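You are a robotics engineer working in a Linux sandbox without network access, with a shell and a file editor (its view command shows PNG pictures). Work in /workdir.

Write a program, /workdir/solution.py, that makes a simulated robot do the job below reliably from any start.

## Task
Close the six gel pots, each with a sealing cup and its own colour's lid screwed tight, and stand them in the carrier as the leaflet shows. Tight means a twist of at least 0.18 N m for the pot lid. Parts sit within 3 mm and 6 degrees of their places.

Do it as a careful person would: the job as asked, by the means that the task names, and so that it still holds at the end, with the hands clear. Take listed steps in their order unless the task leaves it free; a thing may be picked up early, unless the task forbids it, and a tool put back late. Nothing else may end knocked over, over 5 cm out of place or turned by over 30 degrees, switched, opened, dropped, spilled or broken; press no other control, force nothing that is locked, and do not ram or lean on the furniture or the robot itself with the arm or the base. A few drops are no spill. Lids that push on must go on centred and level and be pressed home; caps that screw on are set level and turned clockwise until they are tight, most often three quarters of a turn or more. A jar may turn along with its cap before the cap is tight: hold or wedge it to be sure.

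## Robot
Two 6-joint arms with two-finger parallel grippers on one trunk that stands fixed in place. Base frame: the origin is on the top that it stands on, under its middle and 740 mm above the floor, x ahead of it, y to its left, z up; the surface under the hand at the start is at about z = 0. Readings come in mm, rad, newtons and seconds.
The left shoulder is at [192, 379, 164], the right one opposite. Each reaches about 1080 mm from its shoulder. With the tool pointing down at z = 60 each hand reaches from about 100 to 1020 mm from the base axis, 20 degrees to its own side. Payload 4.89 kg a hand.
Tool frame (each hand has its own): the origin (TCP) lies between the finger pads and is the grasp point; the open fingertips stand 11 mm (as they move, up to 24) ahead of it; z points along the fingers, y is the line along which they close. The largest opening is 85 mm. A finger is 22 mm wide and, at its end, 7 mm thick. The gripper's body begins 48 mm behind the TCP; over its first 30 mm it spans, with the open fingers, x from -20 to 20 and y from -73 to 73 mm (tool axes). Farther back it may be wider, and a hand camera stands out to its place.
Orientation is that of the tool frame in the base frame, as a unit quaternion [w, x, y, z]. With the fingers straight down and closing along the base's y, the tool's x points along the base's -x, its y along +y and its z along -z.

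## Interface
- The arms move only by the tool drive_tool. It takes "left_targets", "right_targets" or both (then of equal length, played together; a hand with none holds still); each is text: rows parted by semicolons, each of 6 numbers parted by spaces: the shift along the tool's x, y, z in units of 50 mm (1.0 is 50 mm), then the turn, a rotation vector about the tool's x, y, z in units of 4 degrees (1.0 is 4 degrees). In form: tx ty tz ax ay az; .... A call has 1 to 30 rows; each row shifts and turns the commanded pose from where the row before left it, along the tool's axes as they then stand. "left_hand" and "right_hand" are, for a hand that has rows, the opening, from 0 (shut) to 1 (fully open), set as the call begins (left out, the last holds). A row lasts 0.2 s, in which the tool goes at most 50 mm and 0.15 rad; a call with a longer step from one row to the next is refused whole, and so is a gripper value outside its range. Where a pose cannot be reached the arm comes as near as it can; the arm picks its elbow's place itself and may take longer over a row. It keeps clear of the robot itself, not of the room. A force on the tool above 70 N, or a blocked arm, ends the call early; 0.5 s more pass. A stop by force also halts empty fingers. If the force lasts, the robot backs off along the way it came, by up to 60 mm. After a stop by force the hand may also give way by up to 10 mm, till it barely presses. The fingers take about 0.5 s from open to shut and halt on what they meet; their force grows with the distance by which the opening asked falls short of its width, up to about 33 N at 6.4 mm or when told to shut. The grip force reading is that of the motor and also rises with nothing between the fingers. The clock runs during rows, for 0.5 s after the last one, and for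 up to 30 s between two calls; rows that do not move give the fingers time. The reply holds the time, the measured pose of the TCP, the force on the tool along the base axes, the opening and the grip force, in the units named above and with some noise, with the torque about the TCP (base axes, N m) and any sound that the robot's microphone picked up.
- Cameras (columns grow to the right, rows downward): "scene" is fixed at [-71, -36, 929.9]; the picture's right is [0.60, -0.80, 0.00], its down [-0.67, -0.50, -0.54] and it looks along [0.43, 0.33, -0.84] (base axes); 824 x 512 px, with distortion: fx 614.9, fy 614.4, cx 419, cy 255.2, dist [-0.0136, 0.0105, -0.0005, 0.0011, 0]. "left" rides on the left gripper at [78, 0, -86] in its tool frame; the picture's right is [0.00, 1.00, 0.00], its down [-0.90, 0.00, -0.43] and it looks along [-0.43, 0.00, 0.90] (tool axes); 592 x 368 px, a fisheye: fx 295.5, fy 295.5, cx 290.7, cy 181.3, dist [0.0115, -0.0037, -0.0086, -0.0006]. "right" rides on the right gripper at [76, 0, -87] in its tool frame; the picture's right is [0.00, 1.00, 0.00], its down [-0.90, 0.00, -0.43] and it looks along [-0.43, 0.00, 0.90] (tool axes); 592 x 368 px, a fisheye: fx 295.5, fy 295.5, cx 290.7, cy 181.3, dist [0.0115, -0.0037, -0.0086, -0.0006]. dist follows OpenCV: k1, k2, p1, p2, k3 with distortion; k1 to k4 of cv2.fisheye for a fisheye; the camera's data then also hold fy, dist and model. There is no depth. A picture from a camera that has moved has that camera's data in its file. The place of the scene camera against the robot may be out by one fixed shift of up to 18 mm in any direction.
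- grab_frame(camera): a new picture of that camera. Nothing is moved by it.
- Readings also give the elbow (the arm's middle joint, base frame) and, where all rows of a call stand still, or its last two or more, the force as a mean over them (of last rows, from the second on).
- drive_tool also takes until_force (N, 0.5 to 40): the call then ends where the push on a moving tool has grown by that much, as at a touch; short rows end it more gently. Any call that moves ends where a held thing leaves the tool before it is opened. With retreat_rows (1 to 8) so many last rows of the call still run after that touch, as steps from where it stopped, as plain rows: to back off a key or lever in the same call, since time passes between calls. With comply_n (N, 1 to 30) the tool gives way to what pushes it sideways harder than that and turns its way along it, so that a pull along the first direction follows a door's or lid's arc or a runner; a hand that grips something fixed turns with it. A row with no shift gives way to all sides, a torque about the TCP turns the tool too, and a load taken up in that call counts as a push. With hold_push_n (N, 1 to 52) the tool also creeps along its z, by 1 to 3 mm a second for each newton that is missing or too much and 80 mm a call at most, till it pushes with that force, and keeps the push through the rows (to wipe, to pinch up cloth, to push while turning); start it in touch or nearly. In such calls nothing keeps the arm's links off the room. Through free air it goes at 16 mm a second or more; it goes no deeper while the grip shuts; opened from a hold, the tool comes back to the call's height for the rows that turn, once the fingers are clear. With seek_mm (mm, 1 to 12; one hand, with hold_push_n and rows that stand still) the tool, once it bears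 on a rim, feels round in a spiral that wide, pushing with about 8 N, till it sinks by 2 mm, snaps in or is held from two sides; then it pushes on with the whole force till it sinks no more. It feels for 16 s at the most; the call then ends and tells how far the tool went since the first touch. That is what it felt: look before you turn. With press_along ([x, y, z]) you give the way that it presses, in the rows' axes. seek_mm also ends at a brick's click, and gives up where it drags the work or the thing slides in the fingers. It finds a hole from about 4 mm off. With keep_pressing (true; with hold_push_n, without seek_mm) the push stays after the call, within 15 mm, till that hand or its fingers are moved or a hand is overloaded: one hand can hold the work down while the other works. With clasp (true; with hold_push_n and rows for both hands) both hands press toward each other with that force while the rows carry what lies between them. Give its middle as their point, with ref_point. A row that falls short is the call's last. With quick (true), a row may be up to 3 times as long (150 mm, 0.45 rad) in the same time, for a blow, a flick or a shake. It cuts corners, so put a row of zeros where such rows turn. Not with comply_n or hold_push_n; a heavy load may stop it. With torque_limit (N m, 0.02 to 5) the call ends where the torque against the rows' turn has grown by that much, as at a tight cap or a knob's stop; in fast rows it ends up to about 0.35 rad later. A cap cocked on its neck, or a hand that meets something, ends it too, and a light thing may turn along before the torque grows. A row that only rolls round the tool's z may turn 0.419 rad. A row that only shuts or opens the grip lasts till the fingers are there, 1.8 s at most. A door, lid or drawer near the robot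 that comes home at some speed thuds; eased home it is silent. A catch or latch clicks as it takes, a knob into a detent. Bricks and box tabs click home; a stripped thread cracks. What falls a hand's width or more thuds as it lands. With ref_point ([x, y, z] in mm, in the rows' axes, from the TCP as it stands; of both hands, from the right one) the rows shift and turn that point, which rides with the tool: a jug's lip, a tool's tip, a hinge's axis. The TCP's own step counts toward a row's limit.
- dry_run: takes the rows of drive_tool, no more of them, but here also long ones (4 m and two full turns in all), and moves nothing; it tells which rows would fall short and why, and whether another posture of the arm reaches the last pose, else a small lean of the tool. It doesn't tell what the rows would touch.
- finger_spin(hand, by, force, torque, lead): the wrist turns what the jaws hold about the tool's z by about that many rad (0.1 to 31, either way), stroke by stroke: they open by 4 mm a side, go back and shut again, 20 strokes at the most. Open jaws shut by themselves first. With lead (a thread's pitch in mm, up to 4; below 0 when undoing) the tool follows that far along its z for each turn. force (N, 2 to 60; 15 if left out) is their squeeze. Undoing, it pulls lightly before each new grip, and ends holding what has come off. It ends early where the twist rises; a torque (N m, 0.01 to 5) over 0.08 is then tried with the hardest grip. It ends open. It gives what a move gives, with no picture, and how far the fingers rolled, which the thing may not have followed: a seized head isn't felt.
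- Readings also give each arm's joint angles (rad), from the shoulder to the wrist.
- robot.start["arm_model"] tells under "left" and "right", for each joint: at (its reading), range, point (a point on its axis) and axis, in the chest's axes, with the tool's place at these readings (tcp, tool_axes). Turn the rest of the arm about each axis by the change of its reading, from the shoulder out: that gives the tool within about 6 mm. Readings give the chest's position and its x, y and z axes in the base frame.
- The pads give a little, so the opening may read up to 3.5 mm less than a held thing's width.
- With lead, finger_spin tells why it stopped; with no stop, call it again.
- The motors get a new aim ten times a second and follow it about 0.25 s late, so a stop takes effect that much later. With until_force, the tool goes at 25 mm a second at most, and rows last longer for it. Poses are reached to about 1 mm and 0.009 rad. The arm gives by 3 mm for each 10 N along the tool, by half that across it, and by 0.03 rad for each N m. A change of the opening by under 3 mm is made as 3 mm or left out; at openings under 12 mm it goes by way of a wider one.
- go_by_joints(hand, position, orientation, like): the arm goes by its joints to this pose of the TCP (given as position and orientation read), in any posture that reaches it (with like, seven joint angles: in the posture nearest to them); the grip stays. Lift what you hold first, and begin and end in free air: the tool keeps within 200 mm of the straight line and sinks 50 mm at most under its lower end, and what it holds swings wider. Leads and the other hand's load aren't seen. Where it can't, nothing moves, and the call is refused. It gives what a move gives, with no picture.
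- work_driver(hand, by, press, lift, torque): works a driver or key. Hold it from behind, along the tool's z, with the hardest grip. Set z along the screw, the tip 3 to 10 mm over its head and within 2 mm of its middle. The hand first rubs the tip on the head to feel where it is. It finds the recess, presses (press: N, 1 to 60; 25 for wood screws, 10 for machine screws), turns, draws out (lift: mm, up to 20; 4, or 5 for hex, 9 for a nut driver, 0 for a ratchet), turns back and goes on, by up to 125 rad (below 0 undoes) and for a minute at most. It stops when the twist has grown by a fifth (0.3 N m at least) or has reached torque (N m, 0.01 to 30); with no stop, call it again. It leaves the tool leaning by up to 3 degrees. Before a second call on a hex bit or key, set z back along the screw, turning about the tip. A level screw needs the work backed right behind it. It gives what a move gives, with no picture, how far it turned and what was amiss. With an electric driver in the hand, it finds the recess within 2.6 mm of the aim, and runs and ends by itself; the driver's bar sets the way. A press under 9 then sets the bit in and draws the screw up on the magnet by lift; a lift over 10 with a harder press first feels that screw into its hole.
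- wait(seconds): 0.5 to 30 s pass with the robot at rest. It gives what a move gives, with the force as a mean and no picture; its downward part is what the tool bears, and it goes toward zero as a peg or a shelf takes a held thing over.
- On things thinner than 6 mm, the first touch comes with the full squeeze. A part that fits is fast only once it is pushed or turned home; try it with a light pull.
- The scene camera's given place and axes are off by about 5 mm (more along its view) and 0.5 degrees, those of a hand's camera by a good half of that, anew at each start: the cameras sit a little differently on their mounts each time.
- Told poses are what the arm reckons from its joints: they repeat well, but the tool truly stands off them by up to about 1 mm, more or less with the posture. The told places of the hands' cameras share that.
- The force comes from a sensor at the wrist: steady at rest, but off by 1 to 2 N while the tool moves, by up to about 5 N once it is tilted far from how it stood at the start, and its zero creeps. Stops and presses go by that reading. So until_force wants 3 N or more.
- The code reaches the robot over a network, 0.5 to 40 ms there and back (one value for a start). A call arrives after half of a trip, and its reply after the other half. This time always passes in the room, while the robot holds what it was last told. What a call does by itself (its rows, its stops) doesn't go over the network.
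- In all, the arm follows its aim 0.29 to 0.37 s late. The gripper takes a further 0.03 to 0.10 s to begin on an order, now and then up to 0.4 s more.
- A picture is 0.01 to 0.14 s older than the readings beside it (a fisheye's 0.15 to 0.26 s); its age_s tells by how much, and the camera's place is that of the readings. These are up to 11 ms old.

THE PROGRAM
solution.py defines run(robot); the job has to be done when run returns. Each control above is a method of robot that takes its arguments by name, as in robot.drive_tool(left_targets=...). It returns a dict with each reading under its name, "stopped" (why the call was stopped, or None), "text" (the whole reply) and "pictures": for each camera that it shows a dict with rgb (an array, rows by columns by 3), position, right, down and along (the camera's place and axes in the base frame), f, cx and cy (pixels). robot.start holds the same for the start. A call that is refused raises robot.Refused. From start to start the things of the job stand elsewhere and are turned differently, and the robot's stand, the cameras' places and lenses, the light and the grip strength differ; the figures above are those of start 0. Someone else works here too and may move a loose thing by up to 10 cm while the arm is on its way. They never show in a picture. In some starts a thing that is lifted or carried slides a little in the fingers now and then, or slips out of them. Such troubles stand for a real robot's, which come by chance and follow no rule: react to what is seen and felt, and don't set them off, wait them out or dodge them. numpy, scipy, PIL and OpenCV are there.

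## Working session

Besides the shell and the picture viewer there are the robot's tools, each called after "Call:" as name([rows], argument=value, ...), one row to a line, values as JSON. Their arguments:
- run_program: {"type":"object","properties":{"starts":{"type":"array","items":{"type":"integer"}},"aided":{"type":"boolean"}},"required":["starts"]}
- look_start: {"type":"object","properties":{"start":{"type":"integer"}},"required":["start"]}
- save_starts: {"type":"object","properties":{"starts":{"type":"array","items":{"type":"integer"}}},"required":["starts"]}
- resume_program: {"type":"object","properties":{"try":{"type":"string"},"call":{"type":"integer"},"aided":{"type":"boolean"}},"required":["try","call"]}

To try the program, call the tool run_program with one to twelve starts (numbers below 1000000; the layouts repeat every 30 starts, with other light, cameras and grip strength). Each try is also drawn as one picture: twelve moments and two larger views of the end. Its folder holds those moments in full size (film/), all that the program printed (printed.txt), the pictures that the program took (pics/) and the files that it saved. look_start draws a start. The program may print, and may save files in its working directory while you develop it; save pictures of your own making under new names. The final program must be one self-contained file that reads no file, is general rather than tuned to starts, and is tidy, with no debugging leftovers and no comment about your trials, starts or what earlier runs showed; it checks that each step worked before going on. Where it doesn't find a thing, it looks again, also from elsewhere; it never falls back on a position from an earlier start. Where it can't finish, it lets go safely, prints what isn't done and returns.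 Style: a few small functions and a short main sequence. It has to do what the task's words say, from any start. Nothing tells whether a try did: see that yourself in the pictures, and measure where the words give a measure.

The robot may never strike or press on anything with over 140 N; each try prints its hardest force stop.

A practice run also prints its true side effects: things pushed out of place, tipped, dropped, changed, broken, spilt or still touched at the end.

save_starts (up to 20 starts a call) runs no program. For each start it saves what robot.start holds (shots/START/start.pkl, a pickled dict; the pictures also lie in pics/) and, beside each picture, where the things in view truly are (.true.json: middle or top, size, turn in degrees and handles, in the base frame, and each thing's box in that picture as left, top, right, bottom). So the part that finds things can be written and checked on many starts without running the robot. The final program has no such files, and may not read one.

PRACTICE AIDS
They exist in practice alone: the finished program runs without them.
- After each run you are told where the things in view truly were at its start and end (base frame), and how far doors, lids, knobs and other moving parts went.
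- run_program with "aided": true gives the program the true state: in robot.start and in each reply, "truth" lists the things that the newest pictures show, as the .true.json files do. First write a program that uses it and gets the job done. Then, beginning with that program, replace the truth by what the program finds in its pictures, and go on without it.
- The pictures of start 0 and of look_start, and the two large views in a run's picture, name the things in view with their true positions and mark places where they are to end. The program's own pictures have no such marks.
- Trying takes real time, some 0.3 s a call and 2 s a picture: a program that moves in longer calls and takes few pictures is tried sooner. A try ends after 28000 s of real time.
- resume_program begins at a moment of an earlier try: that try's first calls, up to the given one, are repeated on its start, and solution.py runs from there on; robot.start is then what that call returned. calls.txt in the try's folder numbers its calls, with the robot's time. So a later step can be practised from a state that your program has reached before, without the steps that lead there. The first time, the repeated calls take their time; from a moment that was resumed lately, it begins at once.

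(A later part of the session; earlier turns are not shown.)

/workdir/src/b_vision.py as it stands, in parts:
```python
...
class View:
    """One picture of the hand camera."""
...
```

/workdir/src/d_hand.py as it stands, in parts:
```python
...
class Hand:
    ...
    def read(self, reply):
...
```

```bash
cd /workdir && cat build.py && wc -l src/* && cat src/a_head.py src/b_vision.py
```

```text
import glob,sys
text=''.join(open(f).read() for f in sorted(glob.glob('/workdir/src/[a-y]_*.py')))
if 'final' in sys.argv: text=''.join(l for l in text.splitlines(True) if '# DEBUG' not in l)
else: text+=open('/workdir/src/z_debug.txt').read()
compile(text,'solution','exec'); open('/workdir/solution.py','w').write(text); print(len(text.splitlines()),'lines')
  104 src/a_head.py
  149 src/b_vision.py
  135 src/c_find.py
   97 src/d_hand.py
  214 src/e_pick.py
  173 src/f_job.py
   13 src/z_debug.txt
  885 total
"""Stand six gel pots in their carrier, press a sealing cup into each and screw its lid tight.

The left arm does the work, guided by its hand camera. Lengths are in mm and angles in rad.
A pose is (x, y, z, yaw, lean about x, lean about y) in the base frame; a part's pose is that of its foot.
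"""
from dataclasses import dataclass, field
from itertools import permutations

import cv2
import numpy as np
from scipy.ndimage import gaussian_filter1d, maximum_filter
from scipy.optimize import least_squares
from scipy.spatial.transform import Rotation


@dataclass(frozen=True)
class Kind:
    name: str
    radius: float
    height: float
    tip_height: float  # of the fingertips over the foot, when gripped
    squeeze: float  # the opening asked for the grip


POT = Kind("pot", 25.0, 36.0, 14.0, 0.0)
CUP = Kind("cup", 23.0, 8.0, 4.0, 42.5)
LID = Kind("lid", 26.0, 13.0, 3.0, 0.0)
POT_MOUTH, POT_GEL, CUP_RECESS = (21.0, 36.0), (22.7, 24.0), 19.0  # radius and height; radius

# Hue range in degrees, and the weights of red, green and blue that set the colour off from mat and wood.
HUES = {"lime": (60, 130), "plum": (245, 315), "peach": (-25, 14)}
TINTS = {"lime": (-0.65, 1.15, -0.5), "plum": (0.0, -1.0, 1.0), "peach": (1.0, -1.8, 0.8)}
LEAST_FIT = 0.58  # the share of a part's outline that has to lie on edges

WORK_X, WORK_Y = (100.0, 720.0), (-340.0, 900.0)
MAT_TOP, CARRIER_TOP, HOLE_FLOOR = 8.0, 24.0, 14.0
CARRIER_HALF, LABEL_HALF, LABEL_X, HOLE_XS, PITCH = (87.0, 122.0), (8.0, 30.0), -74.0, (46.0, -32.0), 78.0

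HOLE_RADIUS, LID_PITCH = 26.2, 3.0
SEATS = {POT: 0.0, CUP: 29.0, LID: 31.0}  # the foot of each part over the hole's floor; of the lid, before it is turned
DEPTHS = {POT: 10.0, CUP: 10.0, LID: 6.0}  # how far each part goes in or over
WRIST_SPAN, TWIST_STEP = 2.7, 0.14
TRAVEL_HEIGHT, LANE_X = 106.0, 465.0
TIGHT_TORQUE = 0.18  # N m

UP = np.array([0.0, 0.0, 1.0])
FINGERS_DOWN = np.diag([-1.0, 1.0, -1.0])
STILL = np.zeros(6)


class Unfinished(Exception):
    """A step can't be done."""


# ---------------------------------------------------------------- geometry

def turn(vector):
    return Rotation.from_rotvec(vector).as_matrix()


def wrap(angle):
    return (angle + np.pi) % (2 * np.pi) - np.pi


def pose(point, yaw=0.0, lean=(0.0, 0.0)):
    return np.array([*point, yaw, *lean], float)


def frame_of(p):
    return turn([p[4], p[5], 0.0]) @ turn(p[3] * UP)


def tool_axes(p):
    return frame_of(p) @ FINGERS_DOWN


def placed(p, local):
    return p[:3] + np.asarray(local) @ frame_of(p).T


def shifted(p, shift):
    """The pose moved along its own axes."""
    return np.r_[placed(p, shift), p[3:]]


def lean_to(normal):
    axis = np.cross(UP, normal)
    size = np.linalg.norm(axis)
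    return axis[:2] * np.arctan2(size, normal[2]) / max(size, 1e-9)


def tilt_of(p):
    return np.hypot(p[4], p[5])


def apart(a, b):
    return np.hypot(a[0] - b[0], a[1] - b[1])


def tip_length(gap):
    """How far the fingertips stand ahead of the TCP at this opening."""
    return np.interp(gap, [0, 15, 30, 46, 50, 60, 70, 85], [24.2, 24.6, 23.8, 22.0, 21.2, 19.3, 16.5, 11.1])


# ---------------------------------------------------------------- vision

class Camera:
    """What all pictures share: the error of the camera's mount and its colour cast."""

    def __init__(self):
        self.mount = np.zeros(6)
        self.gains = np.ones(3, np.float32)


class View:
    """One picture of the hand camera."""

    def __init__(self, camera, picture, hand_pose, gap):
        self.camera, self.picture = camera, picture
        self.rgb = cv2.GaussianBlur(picture["rgb"].astype(np.float32), (0, 0), 0.6)
        self.told_axes = np.array([picture[name] for name in ("right", "down", "along")], float)
        self.free = self.clear_of_fingers(hand_pose, gap)

    def clear_of_fingers(self, hand_pose, gap):
        free = np.pad(np.ones(np.subtract(self.rgb.shape[:2], 6), np.float32), 3)
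        tip, half = tip_length(gap), gap / 2
        pad = [(x, y, z) for x in (-13, 13) for y in (half - 1.5, half + 11) for z in (tip + 2, tip - 50)]
        links = [(x, y, z) for x in (-20, 20) for y, z in ((half + 2, tip - 40), (half + 22, tip - 38), (half, -60), (75, -60))]
        for corners in (pad, links):
            for side in (-1, 1):
                outline = self.pixels(hand_pose[:3] + np.multiply(corners, (1, side, 1)) @ tool_axes(hand_pose).T)
                cv2.fillConvexPoly(free, cv2.convexHull(outline.astype(np.int32)), 0.0)
        return free

    def eye(self):
        return self.picture["position"] + self.camera.mount[:3] @ self.told_axes

    def pixels(self, points):
        local = (points - self.eye()) @ (turn(self.camera.mount[3:]) @ self.told_axes).T
        off_axis = np.hypot(local[..., 0], local[..., 1]) + 1e-9
        angle = np.arctan2(off_axis, local[..., 2])
        bent = angle * np.polyval([*self.picture["dist"][::-1], 1.0], np.minimum(angle, 1.3) ** 2)
        return local[..., :2] * (self.picture["f"] * bent / off_axis)[..., None] + (self.picture["cx"], self.picture["cy"])

    def sample(self, points):
        """The colours at a table of points, and which of them are in sight."""
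        at = self.pixels(points).astype(np.float32)
        rgb = cv2.remap(self.rgb, at, None, cv2.INTER_LINEAR)
        return rgb * self.camera.gains, (cv2.remap(self.free, at, None, cv2.INTER_NEAREST) > 0) & (rgb.max(-1) > 8)

    def sees(self, point):
        return self.sample(point + 15 * np.array([[(1, 0, 0), (-1, 0, 0), (0, 1, 0), (0, -1, 0)]]))[1].all()


# An outline is a table of edge points. Its columns: the place, the outward direction, the colour weights that
# fall off outward, and the radius and height of a circle that the line of sight has to pass:
# inside of it, or outside where the radius is below zero.

def circle(radius, height, contrast, window=(np.inf, 0.0)):
    angles = np.linspace(0, 2 * np.pi, 60, endpoint=False)
    outward = np.c_[np.cos(angles), np.sin(angles), 0 * angles]
    return np.c_[radius * outward + height * UP, outward, np.tile([*contrast, *window], (len(angles), 1))]


def rectangle(centre, half, contrast, step):
    rows = []
    for outward in np.array([(1, 0, 0), (0, 1, 0), (-1, 0, 0), (0, -1, 0)]):
        along = np.cross(UP, outward)
        depth, width = np.abs(outward[:2]) @ half, np.abs(along[:2]) @ half - 3
        for offset in np.linspace(-width, width, int(2 * width / step) + 1):
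            rows.append([*(centre + depth * outward + offset * along), *outward, *contrast, np.inf, 0.0])
    return np.array(rows)


def part_outline(kind, colour):
    if kind is CUP:
        return np.vstack([circle(CUP.radius, CUP.height, (0.0, 0.3, 0.7)), circle(CUP_RECESS, CUP.height, (-0.3, -0.4, -0.3))])
    if kind is LID:
        return np.vstack([circle(LID.radius, LID.height, TINTS[colour], (-LID.radius, 0.0)),
                          circle(LID.radius, LID.height, np.multiply(TINTS[colour], 0.4) + 0.3, (LID.radius, 0.0))])
    gleam = np.add(TINTS[colour], 0.4)
    return np.vstack([circle(*POT_MOUTH, gleam, POT_GEL), circle(*POT_GEL, gleam, POT_MOUTH)])


def carrier_outline(colours):
    labels = [rectangle((LABEL_X, PITCH * (i - 1), 0.7), LABEL_HALF, TINTS[colour], 3) for i, colour in enumerate(colours)]
    return np.vstack([rectangle((0, 0, 0), CARRIER_HALF, (0.7, 0.0, -0.7), 5), *labels])


def in_window(view, outline, p):
    eye = (view.eye() - p[:3]) @ frame_of(p)
    crossing = eye + (outline[:, :3] - eye) * ((outline[:, 10] - eye[2]) / (outline[:, 2] - eye[2]))[:, None]
    return np.hypot(crossing[:, 0], crossing[:, 1]) * np.sign(outline[:, 9]) < outline[:, 9]


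def slide_onto(views, outline, start, reach, heights=(0.0,)):
    """The start pose, shifted to where the outline has the most contrast."""
    steps = np.linspace(-reach, reach, 2 * int(reach / 1.8) + 1)
    shifts = np.array([(x, y, z) for x in steps for y in steps for z in heights])
    score = np.zeros(len(shifts))
    for view in views:
        rows = outline[in_window(view, outline, start)][::2]
        if len(rows) == 0:
            continue
        points, outward = placed(start, rows[:, :3]) + shifts[:, None], rows[:, 3:6] @ frame_of(start).T
        (inner, free_in), (outer, free_out) = view.sample(points - 1.3 * outward), view.sample(points + 1.3 * outward)
        fall = ((inner - outer) * rows[:, 6:9]).sum(2) / (inner.mean(2) + outer.mean(2) + 10)
        score += (np.clip(fall, -0.05, 0.15) * (free_in & free_out)).sum(1)
    return np.r_[start[:3] + shifts[score.argmax()], start[3:]]


def find_edges(view, outline, p, reach):
    """Search across the outline: which points have an edge, its pixel and normal, and how many are in sight."""
    points, outward = placed(p, outline[:, :3]), outline[:, 3:6] @ frame_of(p).T
    steps = np.arange(-reach - 0.5, reach + 0.6, 0.25)
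    rgb, free = view.sample(points[:, None] + outward[:, None] * steps[:, None])
    in_sight = free.all(1) & in_window(view, outline, p)
    fall = -4 * gaussian_filter1d((rgb * outline[:, None, 6:9]).sum(2), 1.2, axis=1, order=1, mode="nearest")
    peaks = (fall[:, 1:-1] > fall[:, :-2]) & (fall[:, 1:-1] >= fall[:, 2:])
    best = 1 + np.argmax(peaks * fall[:, 1:-1] * (1 - 0.5 * (steps[1:-1] / steps[-1]) ** 2), axis=1)
    before, peak, after = (fall[np.arange(len(best)), best + i] for i in (-1, 0, 1))
    found = in_sight & (peak > before) & (peak >= after) & (peak > 0.025 * rgb.mean((1, 2)))
    offset = steps[best] + 0.125 * (before - after) / np.minimum(before - 2 * peak + after, -1e-6)
    edge = (points + outward * offset[:, None])[found]
    seen = view.pixels(edge)
    along = view.pixels(edge + np.cross(frame_of(p)[:, 2], outward[found])) - seen
    return found, seen, along[:, ::-1] * (1, -1) / np.linalg.norm(along, axis=1, keepdims=True), in_sight.sum()


def fit(views, outline, start, spread, reaches=(3.0, 2.0, 1.25), mount_spread=STILL, slack=0.9):
    """Lay the outline on its edges in all views; the spreads tell how far pose and camera mount may give.

    Returns the pose and the share of the outline in sight that lies on an edge.
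    """
    camera = views[0].camera
    first, spreads = np.r_[start, camera.mount], np.r_[spread, mount_spread]
    basis = np.diag(spreads)[spreads > 0]
    amounts = np.zeros(len(basis))

    def misses(trial):
        p, camera.mount = np.split(first + trial @ basis, 2)
        points = placed(p, outline[:, :3])
        return np.concatenate([((view.pixels(points[found]) - seen) * normal).sum(1)
                               for view, (found, seen, normal, _) in zip(views, edges)])

    for reach in reaches:
        edges = [find_edges(view, outline, start + amounts @ basis[:, :6], reach) for view in views]
        amounts = least_squares(lambda trial: np.r_[misses(trial), trial], amounts, loss="soft_l1", f_scale=0.25 * reach,
                                ftol=1e-4).x
    in_sight = max(sum(edge[3] for edge in edges), 30)
    return start + amounts @ basis[:, :6], np.sum(np.abs(misses(amounts)) < slack) / in_sight
```

```bash
cd /workdir && cat src/c_find.py src/d_hand.py
```

```text
@dataclass
class Part:
    kind: Kind
    colour: str
    pose: np.ndarray

    def __str__(self):
        return f"{self.colour} {self.kind.name}"


@dataclass
class Carrier:
    pose: np.ndarray
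    colours: list  # of the labels, along the carrier's y

    def hole(self, row, colour):
        return placed(self.pose, (HOLE_XS[row], PITCH * (self.colours.index(colour) - 1), HOLE_FLOOR - CARRIER_TOP))

    def distance(self, points):
        """From its outline, seen from above; below zero inside."""
        beyond = np.abs((points - self.pose[:3]) @ frame_of(self.pose))[..., :2] - CARRIER_HALF
        return np.linalg.norm(np.maximum(beyond, 0), axis=-1) + np.minimum(beyond.max(-1), 0)


class Plan:
    """The views laid together on the work top: maps of where each colour is, and of how pale it is."""

    CELL = 2.0

    def __init__(self, views, height):
        self.points = np.stack(np.meshgrid(np.arange(*WORK_X, self.CELL), np.arange(*WORK_Y, self.CELL), height, indexing="ij"), -1)[:, :, 0]
        total, sums = 1e-9, 0.0
        for view in views:
            rgb, free = view.sample(self.points)
            hue, saturation, _ = cv2.split(cv2.cvtColor(rgb, cv2.COLOR_RGB2HSV))
            layers = [((hue - low) % 360 < high - low) & (saturation > 0.2) for low, high in HUES.values()]
            weight = free * (100 / np.linalg.norm(self.points - view.eye(), axis=2)) ** 6
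            total, sums = total + weight, sums + weight * np.array([*layers, np.log(rgb.min(2) + 10), *np.moveaxis(rgb, 2, 0)])
        self.seen = total > 1e-5
        self.maps = dict(zip([*HUES, "white", "red", "green", "blue"], (sums / total).astype(np.float32)))

    def grey(self):
        """The colour of the mat, as the greater part of what is dull in the picture."""
        rgb = np.stack([self.maps[name][self.seen] for name in ("red", "green", "blue")], 1)
        return np.median(rgb[rgb.min(1) > 0.72 * rgb.max(1)], axis=0)

    def mean_round(self, name, inner, outer):
        cells = np.arange(-20, 21) * self.CELL
        radius = np.hypot(cells[:, None], cells)
        ring = ((radius >= inner) & (radius < outer)).astype(np.float32)
        seen = self.seen.astype(np.float32)
        return cv2.filter2D(self.maps[name] * seen, -1, ring) / (cv2.filter2D(seen, -1, ring) + 0.05 * ring.sum())

    def discs(self, name, least):
        score = (self.mean_round(name, 0, 21) - self.mean_round(name, 29, 35)) * self.seen
        return self.points[(score == maximum_filter(score, 15)) & (score > least)]

    def labels(self, colour):
        mask = cv2.morphologyEx((self.maps[colour] > 0.4).astype(np.uint8), cv2.MORPH_CLOSE, np.ones((3, 3)))
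        for contour in cv2.findContours(mask, cv2.RETR_EXTERNAL, cv2.CHAIN_APPROX_SIMPLE)[0]:
            (column, row), size, _ = cv2.minAreaRect(contour)
            if np.all(np.abs(np.sort(size) * self.CELL - np.multiply(LABEL_HALF, 2)) < 12):
                yield colour, self.points[round(row), round(column)]


def find_carrier(views):
    """The carrier, from its row of three coloured labels and its outline; None if it isn't seen."""
    plan = Plan(views, CARRIER_TOP)
    labels = [label for colour in HUES for label in plan.labels(colour)]
    best, best_share = None, 0.5
    for first, middle, last in permutations(labels, 3):
        span = last[1] - first[1]
        colours = [first[0], middle[0], last[0]]
        if len(set(colours)) == 3 and abs(np.hypot(*span[:2]) - 2 * PITCH) < 15 and apart(first[1] + span / 2, middle[1]) < 10:
            start = shifted(pose(middle[1], np.arctan2(-span[0], span[1])), (-LABEL_X, 0, 0))
            p, share = fit(views, carrier_outline(colours), start, (20, 20, 0, 0.2, 0, 0), (8, 5, 3, 2), slack=2.5)
            if share > best_share:
                best, best_share = Carrier(p, colours), share
    return best


def measure(views, kind, colour, near):
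    """The pose of a part that rests about here, and how well its outline fits.

    It stands level on the mat or on the table, or tilted over the mat's edge.
    """
    outline, face = part_outline(kind, colour), kind.height * UP
    slope = 0.36 if kind is CUP else 0.23
    rests = [(MAT_TOP, (0, 0)), (0.0, (0, 0))] + [(6.0, lean) for lean in ((slope, 0), (-slope, 0), (0, slope), (0, -slope))]
    best, best_share, best_merit = None, 0.0, -1.0
    for height, lean in rests:
        start = slide_onto(views, outline, shifted(pose(np.r_[near[:2], height] + face, 0.0, lean), -face), 9.0)
        spread = (10, 10, 1.0, 0, 0.1, 0.1) if any(lean) else (10, 10, 0.3, 0, 0, 0)
        p, share = fit(views, outline, start, spread, (3, 2, 1.25))
        merit = share - (0.1 if any(lean) else 0.0)
        if merit > best_merit:
            best, best_share, best_merit = p, share, merit
        if share > 0.88 or height == 0 and best_share < 0.3:
            break
    return best, best_share


def has_lettering(views, p):
    """Whether a pale line of print runs across the middle of the face, as on a lid."""
    strips = np.array([[(x, y, LID.height) for x in np.linspace(-11, 11, 12)] for y in (0, -7, 7)])
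    points = np.concatenate([placed(np.r_[p[:3], yaw, p[4:]], strips) for yaw in np.arange(0, np.pi, 0.15)])
    paler = []
    for view in views:
        rgb, _ = view.sample(points)
        pale = np.median(rgb.min(2) / (rgb.max(2) + 1), axis=1).reshape(-1, 3)
        paler.append(pale[:, 0] - pale[:, 1:].max(1))
    return np.min(paler, axis=0).max() > 0.035


def identify(views, colour, point):
    """The part that makes this patch of colour, or None."""
    views = sorted((view for view in views if view.sees(point)), key=lambda view: np.linalg.norm(view.eye() - point))[:3]
    for kind in ((LID, POT) if colour in HUES else (CUP,)) if views else ():
        p, share = measure(views, kind, colour, point)
        if share > LEAST_FIT and (kind is not LID or has_lettering(views, p)):
            return Part(kind, colour, p)
    return None


def find_parts(views, carrier, around=(0.0, 0.0), radius=np.inf):
    """The loose parts in sight that aren't in the carrier."""
    plan = Plan(views, 18.0)
    parts = []
    for colour, least in (*((colour, 0.47) for colour in HUES), ("white", 0.22)):
        for point in plan.discs(colour, least):
            if apart(point, around) < radius and carrier.distance(point) > 0 and all(apart(point, part.pose) > 35 for part in parts):
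                parts += filter(None, [identify(views, colour, point)])
    return parts


# ---------------------------------------------------------------- motion

class Hand:
    """One arm with its gripper and camera, and its latest readings."""

    def __init__(self, robot, side):
        self.robot, self.side, self.camera = robot, side, Camera()
        self.base = np.array(robot.start["arm_model"][side]["point"][0][:2], float) + robot.start["chest position"][:2]
        self.read(robot.start)

    def read(self, reply):
        def reading(name):
            return np.array(reply[f"{self.side}_{name}"], float)

        self.stopped = reply.get("stopped") or ""
        self.gap, self.force, self.joints = float(reading("finger_gap")), reading("ft_force"), reading("joint angles")
        axes = Rotation.from_quat(np.roll(reading("orientation"), -1)).as_matrix()
        lean = lean_to(-axes[:, 2])
        upright = turn([*lean, 0.0]).T @ axes @ FINGERS_DOWN
        wound = self.joints[-1] - self.joints[0]
        self.pose = pose(reading("position"), wound + wrap(np.arctan2(upright[1, 0], upright[0, 0]) - wound), lean)
        self.reply = reply  # DEBUG

    def polar(self, point):
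        """Distance and bearing of a point from the arm's base."""
        x, y = point[:2] - self.base
        return np.hypot(x, y), np.arctan2(y, x)

    def at_polar(self, distance, bearing):
        return self.base + distance * np.array([np.cos(bearing), np.sin(bearing)])

    def between(self, a, b, shares):
        """Poses from a to b, on a way that bends round the arm's base."""
        return [np.r_[self.at_polar(*np.multiply(self.polar(a), 1 - share) + np.multiply(self.polar(b), share)),
                      (a + share * (b - a))[2:]] for share in shares]

    def rows(self, stops, step, swing=0.14):
        """Steps in the tool's own axes that lead through these poses."""
        rows, last = [], self.pose
        for stop in stops:
            length = 8 * np.linalg.norm(np.diff(self.between(last, stop, np.linspace(0, 1, 9)), axis=0)[:, :3], axis=1).max()
            angle = abs(stop[3] - last[3]) + np.linalg.norm(stop[4:] - last[4:])
            way = self.between(last, stop, np.linspace(0, 1, 2 + int(max(length / step, angle / swing))))
            for a, b in zip(way, way[1:]):
                back = tool_axes(a).T
                rows.append(np.r_[back @ (b[:3] - a[:3]), Rotation.from_matrix(back @ tool_axes(b)).as_rotvec()])
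            last = stop
        return rows

    def targets(self, rows):
        units = np.repeat([50.0, np.radians(4)], 3)
        return {f"{self.side}_targets": "; ".join(" ".join(f"{value:.5f}" for value in row / units) for row in rows)}

    def drive(self, rows, gap=None, **options):
        if gap is not None:
            options[f"{self.side}_hand"] = gap / 85
        for first in range(0, len(rows), 30):
            self.read(self.robot.drive_tool(**self.targets(rows[first:first + 30]), **options))
            if self.stopped:
                break

    def move(self, *stops, gap=None, step=40.0):
        self.drive(self.rows(stops, step) + [STILL], gap)

    def feel(self, goal, force=4.0, step=2.0):
        """Move slowly to the goal, or as far as a touch."""
        self.drive(self.rows([goal], step), until_force=force)

    def nudge(self, shift, **options):
        """Shift the commanded pose, which under load isn't the measured one."""
        self.drive([np.r_[shift @ tool_axes(self.pose), 0, 0, 0], STILL, STILL], **options)

    def set_gap(self, gap):
        self.drive([STILL], gap)

    def travel(self, goal, gap=None):
        """Go to the goal over the tops of the parts, keeping to the robot's side of the leaflet."""
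        stops = [self.pose.copy(), goal.copy()]
        for stop in stops:
            stop[2] = max(stop[2], TRAVEL_HEIGHT)
        if apart(*stops) > 130:
            stops[1:1] = [np.r_[LANE_X, stop[1:]] for stop in stops if stop[0] > LANE_X]
        self.move(*stops, goal, gap=gap)

    def reaches(self, *stops):
        return "fall short" not in self.robot.dry_run(**self.targets(self.rows(stops, 110.0, 0.6)))["text"]

    def look(self):
        reply = self.robot.grab_frame(camera=self.side)
        self.read(reply)
        return View(self.camera, reply["pictures"][self.side], self.pose, self.gap)

    def look_from(self, p, gap=None):
        self.travel(p, gap)
        return self.look()
```

```bash
cd /workdir && cat src/e_pick.py src/f_job.py src/z_debug.txt
```

```text
# ---------------------------------------------------------------- finding and taking parts

@dataclass
class Bench:
    """The working hand and what is known of the things on the work top."""
    hand: Hand
    carrier: Carrier = None
    parts: list = field(default_factory=list)
    surveys: int = 0


@dataclass
class Load:
    """A part in the fingers: its foot in the hand's upright axes, from the TCP."""
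    part: Part
    offset: np.ndarray


def look_around(bench):
    """Pictures of the whole work top, from other places each time."""
    shift = 45 * np.array([(0, 0), (0.5, 1), (-0.3, -1), (1, -0.4), (0, 1.8), (0, -2.5)][bench.surveys % 6])
    bench.surveys += 1
    places = [(430, 640), (300, 640), (430, 330), (310, 220), (430, -20), (290, -20)]
    if bench.hand.pose[1] < 300:
        places.reverse()
    return [bench.hand.look_from(pose((*(place + shift), 280.0))) for place in places]


def survey(bench, views=None):
    bench.hand.travel(pose((*bench.hand.pose[:2], 200.0), bench.hand.pose[3], bench.hand.pose[4:]), gap=85)
    bench.parts = find_parts(views or look_around(bench), bench.carrier)
    log("survey", [sum(part.kind is kind for part in bench.parts) for kind in (POT, CUP, LID)])  # DEBUG


def locate_carrier(bench):
    for _ in range(3):
        views = look_around(bench)
        grey = Plan(views, MAT_TOP).grey()
        bench.hand.camera.gains = bench.hand.camera.gains * grey.mean() / grey
        bench.carrier = find_carrier(views)
        if bench.carrier:
            return views
    raise Unfinished("the carrier wasn't found")


def calibrate(bench):
    """Find the error of the camera's mount from views of the carrier, with the wrist turned both ways."""
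    hand = bench.hand
    for _ in range(3):
        around = locate_carrier(bench)
        x, y = bench.carrier.pose[:2]
        views = [hand.look_from(pose((x + dx, y + dy, z), np.radians(yaw))) for dx, dy, z, yaw in
                 ((30, 0, 150, 0), (5, -30, 150, -90), (5, 0, 90, -90), (-5, 0, 90, 0), (5, 0, 90, 90), (5, 30, 150, 90))]
        bench.carrier.pose, share = fit(views, carrier_outline(bench.carrier.colours), bench.carrier.pose, (20, 20, 0, 0.2, 0, 0),
                                        (8, 5, 3, 2, 1.25), mount_spread=(4, 4, 6, 0.01, 0.01, 0.01))
        log("calib", bench.carrier.pose[:4], share, hand.camera.mount[:3], hand.camera.mount[3:] * 100)  # DEBUG
        if share > 0.7:
            return survey(bench, around)
        hand.camera.mount = np.zeros(6)
    raise Unfinished("the camera couldn't be calibrated on the carrier")


def needs_lean(hand, point):
    return hand.polar(point)[0] < 265


def leaning_out(point, bearing, angle):
    """A pose whose wrist leans away from the arm's base: so the arm reaches what lies close to it."""
    return pose(point, bearing, angle * np.array([-np.sin(bearing), np.cos(bearing)]))


def viewpoints(hand, point):
    """Two poses from which the camera sees this place at a slant, from either side."""
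    distance, bearing = hand.polar(point)
    if needs_lean(hand, point):
        centre = shifted(leaning_out((*point[:2], 30.0), bearing, 0.45), (0, 0, 120))
    else:
        centre = pose((*hand.at_polar(max(distance - 45, 275), bearing), 150.0))
        centre[0] = min(centre[0], LANE_X + 50)
    return [np.r_[centre[:2] + side * np.array([-np.sin(bearing), np.cos(bearing)]), centre[2:]] for side in (45, -45)]


def inspect(bench, guess):
    """Look closely where a part was last seen; returns it as it is now, if it is there, and the views."""
    views = [bench.hand.look_from(p, gap=85) for p in viewpoints(bench.hand, guess.pose)]
    found = find_parts(views, bench.carrier, guess.pose, 115)
    bench.parts = found + [part for part in bench.parts if part is not guess and all(apart(part.pose, new.pose) > 35 for new in found)]
    same = [part for part in found if str(part) == str(guess) and apart(part.pose, guess.pose) < 25]
    return (same[0] if same else None), views


def room_at(bench, points, ignore=None):
    """How far these points are from the nearest other thing, seen from above."""
    gaps = [np.linalg.norm(points[..., :2] - part.pose[:2], axis=-1) - part.kind.radius for part in bench.parts if part is not ignore]
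    return np.min([bench.carrier.distance(points), *gaps], axis=0)


def opening_for(kind):
    return 2 * kind.radius + 11


def grip_pose(part, attitude):
    """Where the TCP holds this part, with the tool turned and leaning like the given pose."""
    kind, slant = part.kind, tilt_of(attitude)
    floor = MAT_TOP if part.pose[2] > MAT_TOP / 4 else 0.0
    bite = min(kind.height - kind.tip_height, 4.0 if kind is CUP else 8.0)
    contact = placed(part.pose, (0, 0, kind.tip_height + bite))
    sideways = 5.0 if slant > 0.1 else 0.0
    bite = min(bite, (contact[2] - floor - 1.5 - (11 - sideways) * np.sin(slant)) / np.cos(slant))
    return shifted(np.r_[contact, attitude[3:]], (-sideways, 0, tip_length(2 * kind.radius) - bite))


def plan_grip(bench, part, spoiled):
    """The turn and lean of the tool that leave the fingers the most room; spoiled turns met something before."""
    hand, half = bench.hand, opening_for(part.kind) / 2 + 8
    corners = np.array([(x, y, 0) for x in (-11, 0, 11) for y in (-half, half)])

    def cost(attitude):
        room = room_at(bench, placed(attitude, corners), part).min()
        slope = abs(frame_of(attitude)[:2, 1] @ frame_of(part.pose)[:2, 2])
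        return max(12 - room, 0) + 35 * slope + 2 * abs(attitude[3]) + 20 * tilt_of(attitude) + sum(
            10 * max(0.7 - abs(attitude[3] - yaw), 0) for yaw in spoiled)

    distance, bearing = hand.polar(part.pose)
    attitudes = [pose(part.pose[:3], yaw) for yaw in np.radians(np.arange(-90, 91, 7.5)) if distance > 245]
    if distance < 290:
        attitudes += [leaning_out(part.pose[:3], bearing + swerve, angle)
                      for swerve in np.radians(np.arange(-30, 31, 15)) for angle in np.radians([14, 25, 34])]
    for attitude in sorted(attitudes, key=cost):
        grip = grip_pose(part, attitude)
        if hand.reaches(shifted(grip, (0, 0, 55)), shifted(grip, (0, 0, 25)), grip):
            return attitude
    return None


def holds(hand, kind):
    return max(2 * kind.radius - 4, kind.squeeze + 1.2) < hand.gap < 2 * kind.radius + 3


def grasp(bench, part, views, attitude):
    """Check the part once more from just above, then take it. Returns the load, or None."""
    hand, kind = bench.hand, part.kind
    last = hand.look_from(shifted(grip_pose(part, attitude), (0, 0, 50)), gap=opening_for(kind))
    part.pose, _ = measure([*views, last], kind, part.colour, part.pose)
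    _, share = fit([last], part_outline(kind, part.colour), part.pose, (0.7, 0.7, 0.5, 0, 0, 0), (2, 1.25), slack=1.8)
    log("grasp", part, part.pose[:3], np.degrees(part.pose[4:]), "att", np.degrees(attitude[3:]), share, truth(hand, part.pose))  # DEBUG
    if share < 0.5:
        return None
    grip = grip_pose(part, attitude)
    hand.feel(shifted(grip, (0, 0, 8)), 5.0, 4.0)
    if not hand.stopped:
        hand.feel(grip, 5.0)
    if hand.pose[2] < grip[2] + 1.5:
        hand.set_gap(kind.squeeze)
    load = Load(part, (part.pose[:3] - hand.pose[:3]) @ frame_of(hand.pose) * (1, 0, 1))
    if not holds(hand, kind):
        log("  missed", hand.pose[:3] - grip[:3], hand.gap, hand.stopped[:70])  # DEBUG
        hand.set_gap(opening_for(kind))
        load = None
    else:  # DEBUG
        record("gripped", hand, load)  # DEBUG
    hand.move(shifted(hand.pose, (0, 0, 12)), shifted(hand.pose, (0, 0, 45)), step=15.0)
    return load


def let_go(hand, kind):
    hand.set_gap(opening_for(kind))
    hand.move(shifted(hand.pose, (0, 0, 12)), shifted(hand.pose, (0, 0, 45)), step=15.0)


def set_down(bench, load, lean):
    """Stand the load on a free stretch of mat beside the carrier, with the tool leaning as given."""
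    hand = bench.hand
    spots = placed(bench.carrier.pose, [(x, side * y, 0) for x in range(-30, 91, 15) for y in range(180, 301, 15) for side in (1, -1)])
    spots = spots[[not needs_lean(hand, spot - (15, 0, 0)) for spot in spots]]
    merit = np.minimum(room_at(bench, spots, load.part), 55) - 0.01 * np.linalg.norm(spots - hand.pose[:3], axis=1)
    foot = pose((*spots[merit.argmax()][:2], MAT_TOP), hand.pose[3], lean)
    goal = shifted(foot, -load.offset)
    hand.travel(goal + (0, 0, 45, 0, 0, 0))
    if holds(hand, load.part.kind):
        hand.feel(goal - (0, 0, 10, 0, 0, 0), 4.0, 2.5)
        load.part.pose = pose((*foot[:2], MAT_TOP))
    log("  set down", load.part, foot[:2], hand.pose[:3] - goal[:3], hand.gap)  # DEBUG
    let_go(hand, load.part.kind)


def pick(bench, kind, colours):
    """Take a loose part of this kind and one of these colours, so that it sits level in the fingers."""
    hand, spoiled, surveys = bench.hand, [], 0
    for _ in range(14):
        choice = [part for part in bench.parts if part.kind is kind and part.colour in colours]
        if not choice:
            surveys += 1
            if surveys > 4:
                break
            survey(bench)
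            continue
        part, views = inspect(bench, min(choice, key=lambda part: (tilt_of(part.pose) > 0.05 or needs_lean(hand, part.pose),
                                                                   apart(part.pose, bench.carrier.pose))))
        attitude = plan_grip(bench, part, spoiled) if part else None
        if attitude is None:
            log("  not there or out of reach", part)  # DEBUG
            continue
        load = grasp(bench, part, views, attitude)
        if load is None:
            spoiled.append(attitude[3])
        elif tilt_of(part.pose) > 0.05 or tilt_of(attitude) > 0.05:
            set_down(bench, load, np.clip(attitude[4:] - part.pose[4:], -0.55, 0.55))
        else:
            bench.parts = [other for other in bench.parts if other is not part]
            return load
    raise Unfinished(f"no {' or '.join(sorted(colours))} {kind.name} could be found and taken")


# ---------------------------------------------------------------- putting together

@dataclass
class Place:
    """A hole of the carrier and how far its pot has got."""
    row: int
    colour: str
    done: Kind = None

    def __str__(self):
        return f"{self.colour} pot in the {('far', 'near')[self.row]} row"


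def seat_outline(kind, colour):
    """What a part of this kind is set on, with the hole's floor as its origin."""
    if kind is POT:
        return circle(HOLE_RADIUS, CARRIER_TOP - HOLE_FLOOR - 2, (-0.5, -0.4, -0.1))
    outline = part_outline(POT if kind is CUP else CUP, colour)
    outline[:, 2] += 0.0 if kind is CUP else SEATS[CUP]
    return outline


def sight_seat(bench, place, kind, offset=STILL[:3]):
    """Look at the place from just beyond it. Returns the view and the middle of the hole's floor under the seat, or None."""
    hand, carrier = bench.hand, bench.carrier
    hole = carrier.hole(place.row, place.colour)
    view = hand.look_from(pose((hole[0] + 42, hole[1], TRAVEL_HEIGHT)))
    moved, share = fit([view], carrier_outline(carrier.colours), carrier.pose, (2, 2, 0, 0.015, 0, 0), (4, 2, 1.25), slack=1.5)
    if share < 0.45:
        log("  carrier lost", share)  # DEBUG
        return view, None
    carrier.pose = moved
    hole, outline = carrier.hole(place.row, place.colour), seat_outline(kind, place.colour)
    seat, seat_share = fit([view], outline, pose(hole), (1.5, 1.5, 0, 0, 0, 0), (3, 2, 1.25), slack=1.5)
    log("  seat", place, seat[:2], "-hole", seat[:2] - hole[:2], "shares", share, seat_share, truth(hand, seat))  # DEBUG
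    return view, (seat[:3] if seat_share > 0.5 and apart(seat, hole) < 3.5 else None)


def offset_in_hand(hand, view, load):
    """Where the part sits in the fingers now; None if it has slid too far to be set straight."""
    outline = part_outline(load.part.kind, load.part.colour)
    expected = shifted(hand.pose, load.offset)
    p, share = fit([view], outline, expected, (1.5, 1.0, 0.5, 0, 0, 0), (3, 2, 1.25), slack=1.5)
    q, share2 = fit([view], outline, expected, (5, 1.0, 5, 0, 0.1, 0.1), (3, 2, 1.25), slack=1.5)  # DEBUG
    log("  in hand", p[:3] - expected[:3], share, "free", q[:3] - expected[:3], np.degrees(q[4:] - expected[4:]), share2)  # DEBUG
    record("arrived", hand, load, view)  # DEBUG
    return load.offset


def lower_onto(hand, goal, depth):
    """Lower the load to where it is seated, feeling for the way in if it bears on the rim. True if it got there."""
    for above in (depth + 14, depth + 7, depth + 3):
        hand.move(goal + (0, 0, above, 0, 0, 0), step=20.0)
    hand.feel(goal - (0, 0, 4, 0, 0, 0), 4.0, 1.5)
    log("  lowered", hand.pose[:3] - goal[:3], hand.force, hand.stopped[27:70])  # DEBUG
    if hand.pose[2] > goal[2] + depth / 2:
        hand.drive([STILL] * 3, hold_push_n=9, seek_mm=4)
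        log("  sought", hand.pose[:3] - goal[:3], hand.force, hand.stopped[27:70])  # DEBUG
    return hand.pose[2] < goal[2] + depth / 2


def bring(bench, kind, places):
    """Fetch a part and set it on one of these places. Returns that place and its middle; the fingers still hold on."""
    hand = bench.hand
    for _ in range(8):
        load = pick(bench, kind, {"white"} if kind is CUP else {place.colour for place in places})
        place = next(place for place in places if load.part.colour in ("white", place.colour))
        view, seat = sight_seat(bench, place, kind)
        if not holds(hand, kind):
            log("  DROPPED", hand.pose[:3], hand.gap)  # DEBUG
            survey(bench)
            continue
        offset = offset_in_hand(hand, view, load)
        if seat is not None and offset is not None:
            goal = shifted(pose(seat + SEATS[kind] * UP), -offset)
            if lower_onto(hand, goal, DEPTHS[kind]) and holds(hand, kind):
                return place, seat
            hand.move(hand.pose + (0, 0, 25, 0, 0, 0), step=15.0)
        bench.parts.append(load.part)
        set_down(bench, load, (0.0, 0.0))
        if seat is None:
            locate_carrier(bench)
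    raise Unfinished(f"a {kind.name} wouldn't go onto its place")


def press(hand, force, rest):
    """Bear down with this force. The hand gives way sideways, so that the carrier stays put; rest is the reading in free air."""
    for _ in range(10):
        felt = hand.force - rest
        if felt[2] > force - 2 or hand.stopped and felt[2] > 3:
            break
        hand.nudge(np.r_[0.15 * felt[:2], -np.clip((force - felt[2]) / 3.3, 1.0, 3.5)])
    return hand.force[2] - rest[2]


def stand_pot(bench, places):
    place, _ = bring(bench, POT, places)
    let_go(bench.hand, POT)
    return place


def seal_pot(bench, places):
    """Set a cup into a pot and push it home with the fingertips on its flange."""
    hand = bench.hand
    place, seat = bring(bench, CUP, places)
    hand.set_gap(opening_for(CUP))
    gap = CUP_RECESS + CUP.radius - 7
    home = pose(seat + (SEATS[CUP] + CUP.height + tip_length(gap)) * UP)
    hand.move(hand.pose + (0, 0, 14, 0, 0, 0), step=10.0)
    hand.move(home + (0, 0, 9, 0, 0, 0), gap=gap)
    rest = hand.force
    hand.feel(home - (0, 0, 3, 0, 0, 0), 3.0, 1.5)
    log("  cup touch", hand.pose[:3] - home[:3], hand.gap)  # DEBUG
    for force in (15, 24, 33, 42, 51):
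        was_home = hand.pose[2] < home[2] + 1.2
        felt = press(hand, force, rest)
        log("    pressed", force, hand.force - rest, hand.pose[:3] - home[:3], hand.gap)  # DEBUG
        if was_home:
            break
    seated = hand.pose[2] < home[2] + 1.5
    hand.nudge((felt / 3 + 15) * UP)
    if not seated:
        raise Unfinished(f"the cup didn't go home in the {place}")
    return place


def twist(hand, grip, angle, push, torque, wedge=0.0):
    """Take the lid afresh, bear down and turn it clockwise. True if the twist rose to this torque."""
    hand.set_gap(opening_for(LID))
    start = np.r_[grip[:3], min(hand.pose[3] + angle, WRIST_SPAN - hand.joints[0]), 0, 0]
    hand.move(start + (0, 0, 3, 0, 0, 0))
    hand.move(start)
    hand.set_gap(LID.squeeze)
    hand.drive([STILL, STILL])
    felt = press(hand, push, hand.force)
    if wedge:
        hand.nudge(wedge * np.array([np.cos(hand.joints[0]), -np.sin(hand.joints[0]), 0.0]))
    count = int(angle / TWIST_STEP)
    before = hand.pose.copy()  # DEBUG
    hand.drive([np.array([0, 0, LID_PITCH * TWIST_STEP / (2 * np.pi), 0, 0, TWIST_STEP])] * count, torque_limit=torque)
    log("    twist", round(felt), torque, "by", round(np.degrees(before[3] - hand.pose[3])), "at", hand.pose[:3] - grip[:3], hand.force, hand.reply["left_ft_torque"][2], hand.reply["left_finger_force"], hand.stopped[27:60], truth(hand, grip, True))  # DEBUG
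    return "torque grew" in hand.stopped


def close_pot(bench, places):
    """Set a lid on a pot and screw it tight. Bearing down keeps the pot from turning along."""
    hand = bench.hand
    place, seat = bring(bench, LID, places)
    grip = pose(seat + (SEATS[LID] + tip_length(2 * LID.radius) - 2) * UP)
    twist(hand, grip, 4.2, 9, 0.12)
    tight = any(twist(hand, grip, 4.2, 24, 0.2) for _ in range(3))
    tight = any(twist(hand, grip, 0.9, push, torque, wedge) for push, torque, wedge in ((26, 0.27, 0), (28, 0.27, 2.5), (28, 0.23, 3.5)))
    let_go(hand, LID)
    if not tight:
        raise Unfinished(f"the lid of the {place} didn't get tight")
    return place


def run(robot):
    places = [Place(row, colour) for colour in HUES for row in (0, 1)]
    Hand(robot, "right").travel(pose((380.0, -440.0, 330.0)))
    bench = Bench(Hand(robot, "left"))
    try:
        calibrate(bench)
        for kind, step in ((POT, stand_pot), (CUP, seal_pot), (LID, close_pot)):
            while waiting := [place for place in places if place.done is not kind]:
                step(bench, waiting).done = kind
    except (Unfinished, robot.Refused) as trouble:
        print("Not done:", trouble)
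    bench.hand.set_gap(70)
    bench.hand.travel(pose((400.0, 300.0, 200.0)))
    bench.hand.look()
    dump()  # DEBUG


import pickle, time
np.set_printoptions(precision=1, suppress=True, linewidth=200)
RECORDS = []
def log(*a):
    with open("log.txt", "a") as f: print(*[round(float(x), 2) if isinstance(x, (float, np.floating)) else x for x in a], file=f)
def truth(hand, p, yaw=False):
    return " ".join("%s%s%s" % (t["name"][-3:], np.array(t["centre"]), ("y%d" % t["yaw"] if yaw else "") + ("t%d" % t["tilt"] if t["tilt"] else "")) for t in hand.reply.get("truth", []) if "centre" in t and apart(t["centre"], p) < 25)
def record(tag, hand, load, view=None):
    if view is not None:
        RECORDS.append(dict(tag=tag, pic=view.picture, pose=hand.pose.copy(), gap=hand.gap, mount=hand.camera.mount.copy(), gains=hand.camera.gains.copy(), kind=load.part.kind.name, colour=load.part.colour, offset=load.offset.copy(), truth=hand.reply.get("truth")))
def dump(): pickle.dump(RECORDS, open("held.pkl", "wb"))
```

```bash
cd /workdir && python - <<'E'
import re
s=open('src/d_hand.py').read()
s=s.replace("""        self.read(reply)
        return View(""","""        self.truth = reply.get("truth") or []  # DEBUG
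        return View(""")
s=s.replace("""        self.reply = reply  # DEBUG
""","""        self.reply = reply  # DEBUG
        self.truth = reply.get("truth") or []  # DEBUG
""")
open('src/d_hand.py','w').write(s)
s=open('src/z_debug.txt').read()
s=s.replace('hand.reply.get("truth", [])','hand.truth').replace('hand.reply.get("truth")','hand.truth')
open('src/z_debug.txt','w').write(s)
E
python build.py
```

```text
886 lines
```

Call:
run_program(starts=[0], aided=true)

```text
start 0: the program ran to its end; ended at 1101 s after 669 calls; force stops 0; side effects: none; picture: runs/019_start0/film.png
truly, at the start (base frame, mm): peach gel pot middle [475.0, 536.0, 26.0], turned -27.0 degrees; sealing cup middle [226.0, 482.0, 12.0], turned 17.0 degrees; peach gel pot middle [375.0, 550.0, 26.0], turned -90.0 degrees; sealing cup middle [285.0, 7.0, 12.0], turned -4.0 degrees; lime gel pot middle [493.0, 616.0, 26.0], turned 161.0 degrees; sealing cup middle [220.0, 566.0, 12.0], turned -21.0 degrees; lime gel pot middle [375.0, 480.0, 26.0], turned -115.0 degrees; sealing cup middle [292.0, -75.0, 9.0], turned -87.0 degrees; plum gel pot middle [539.0, 727.0, 18.0], turned 133.0 degrees; sealing cup middle [256.0, 645.0, 12.0], turned -155.0 degrees; plum gel pot middle [375.0, 620.0, 26.0], turned -65.0 degrees; sealing cup middle [206.0, 44.0, 12.0], turned -175.0 degrees; pot lid middle [450.0, 50.0, 15.0], turned -90.0 degrees; pot lid middle [375.0, -20.0, 15.0], turned -90.0 degrees; pot lid middle [489.0, 129.0, 15.0], turned -51.0 degrees; pot lid middle [375.0, 50.0, 15.0], turned -90.0 degrees
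truly, at the end (base frame, mm): peach gel pot middle [343.0, 379.0, 32.0], turned -21.0 degrees; peach gel pot middle [421.0, 378.0, 32.0], turned -44.0 degrees; lime gel pot middle [343.0, 301.0, 32.0], turned 163.0 degrees; lime gel pot middle [421.0, 300.0, 32.0], turned -72.0 degrees; plum gel pot middle [342.0, 223.0, 32.0], turned 144.0 degrees; plum gel pot middle [420.0, 223.0, 32.0], turned -70.0 degrees; pot lid middle [421.0, 378.0, 48.0], turned 177.0 degrees; pot lid middle [343.0, 379.0, 48.0], turned 178.0 degrees; pot lid middle [421.0, 300.0, 48.0], turned -147.0 degrees; pot lid middle [343.0, 301.0, 48.0], turned -137.0 degrees; pot lid middle [342.0, 223.0, 48.0], turned -117.0 degrees; pot lid middle [420.0, 223.0, 48.0], turned -144.0 degrees; pot carrier middle [374.0, 301.0, 16.0], turned -90.0 degrees; body gel board middle [361.0, 300.0, 4.0], turned -90.0 degrees; leaflet middle [642.0, 312.0, 133.0], turned -89.0 degrees; face cloth middle [284.0, -327.0, 20.0], its own corners [[265.0, -403.0, 7.0], [340.0, -339.0, 3.0], [309.0, -185.0, 3.0], [191.0, -390.0, 4.0]], 35% lying open
```

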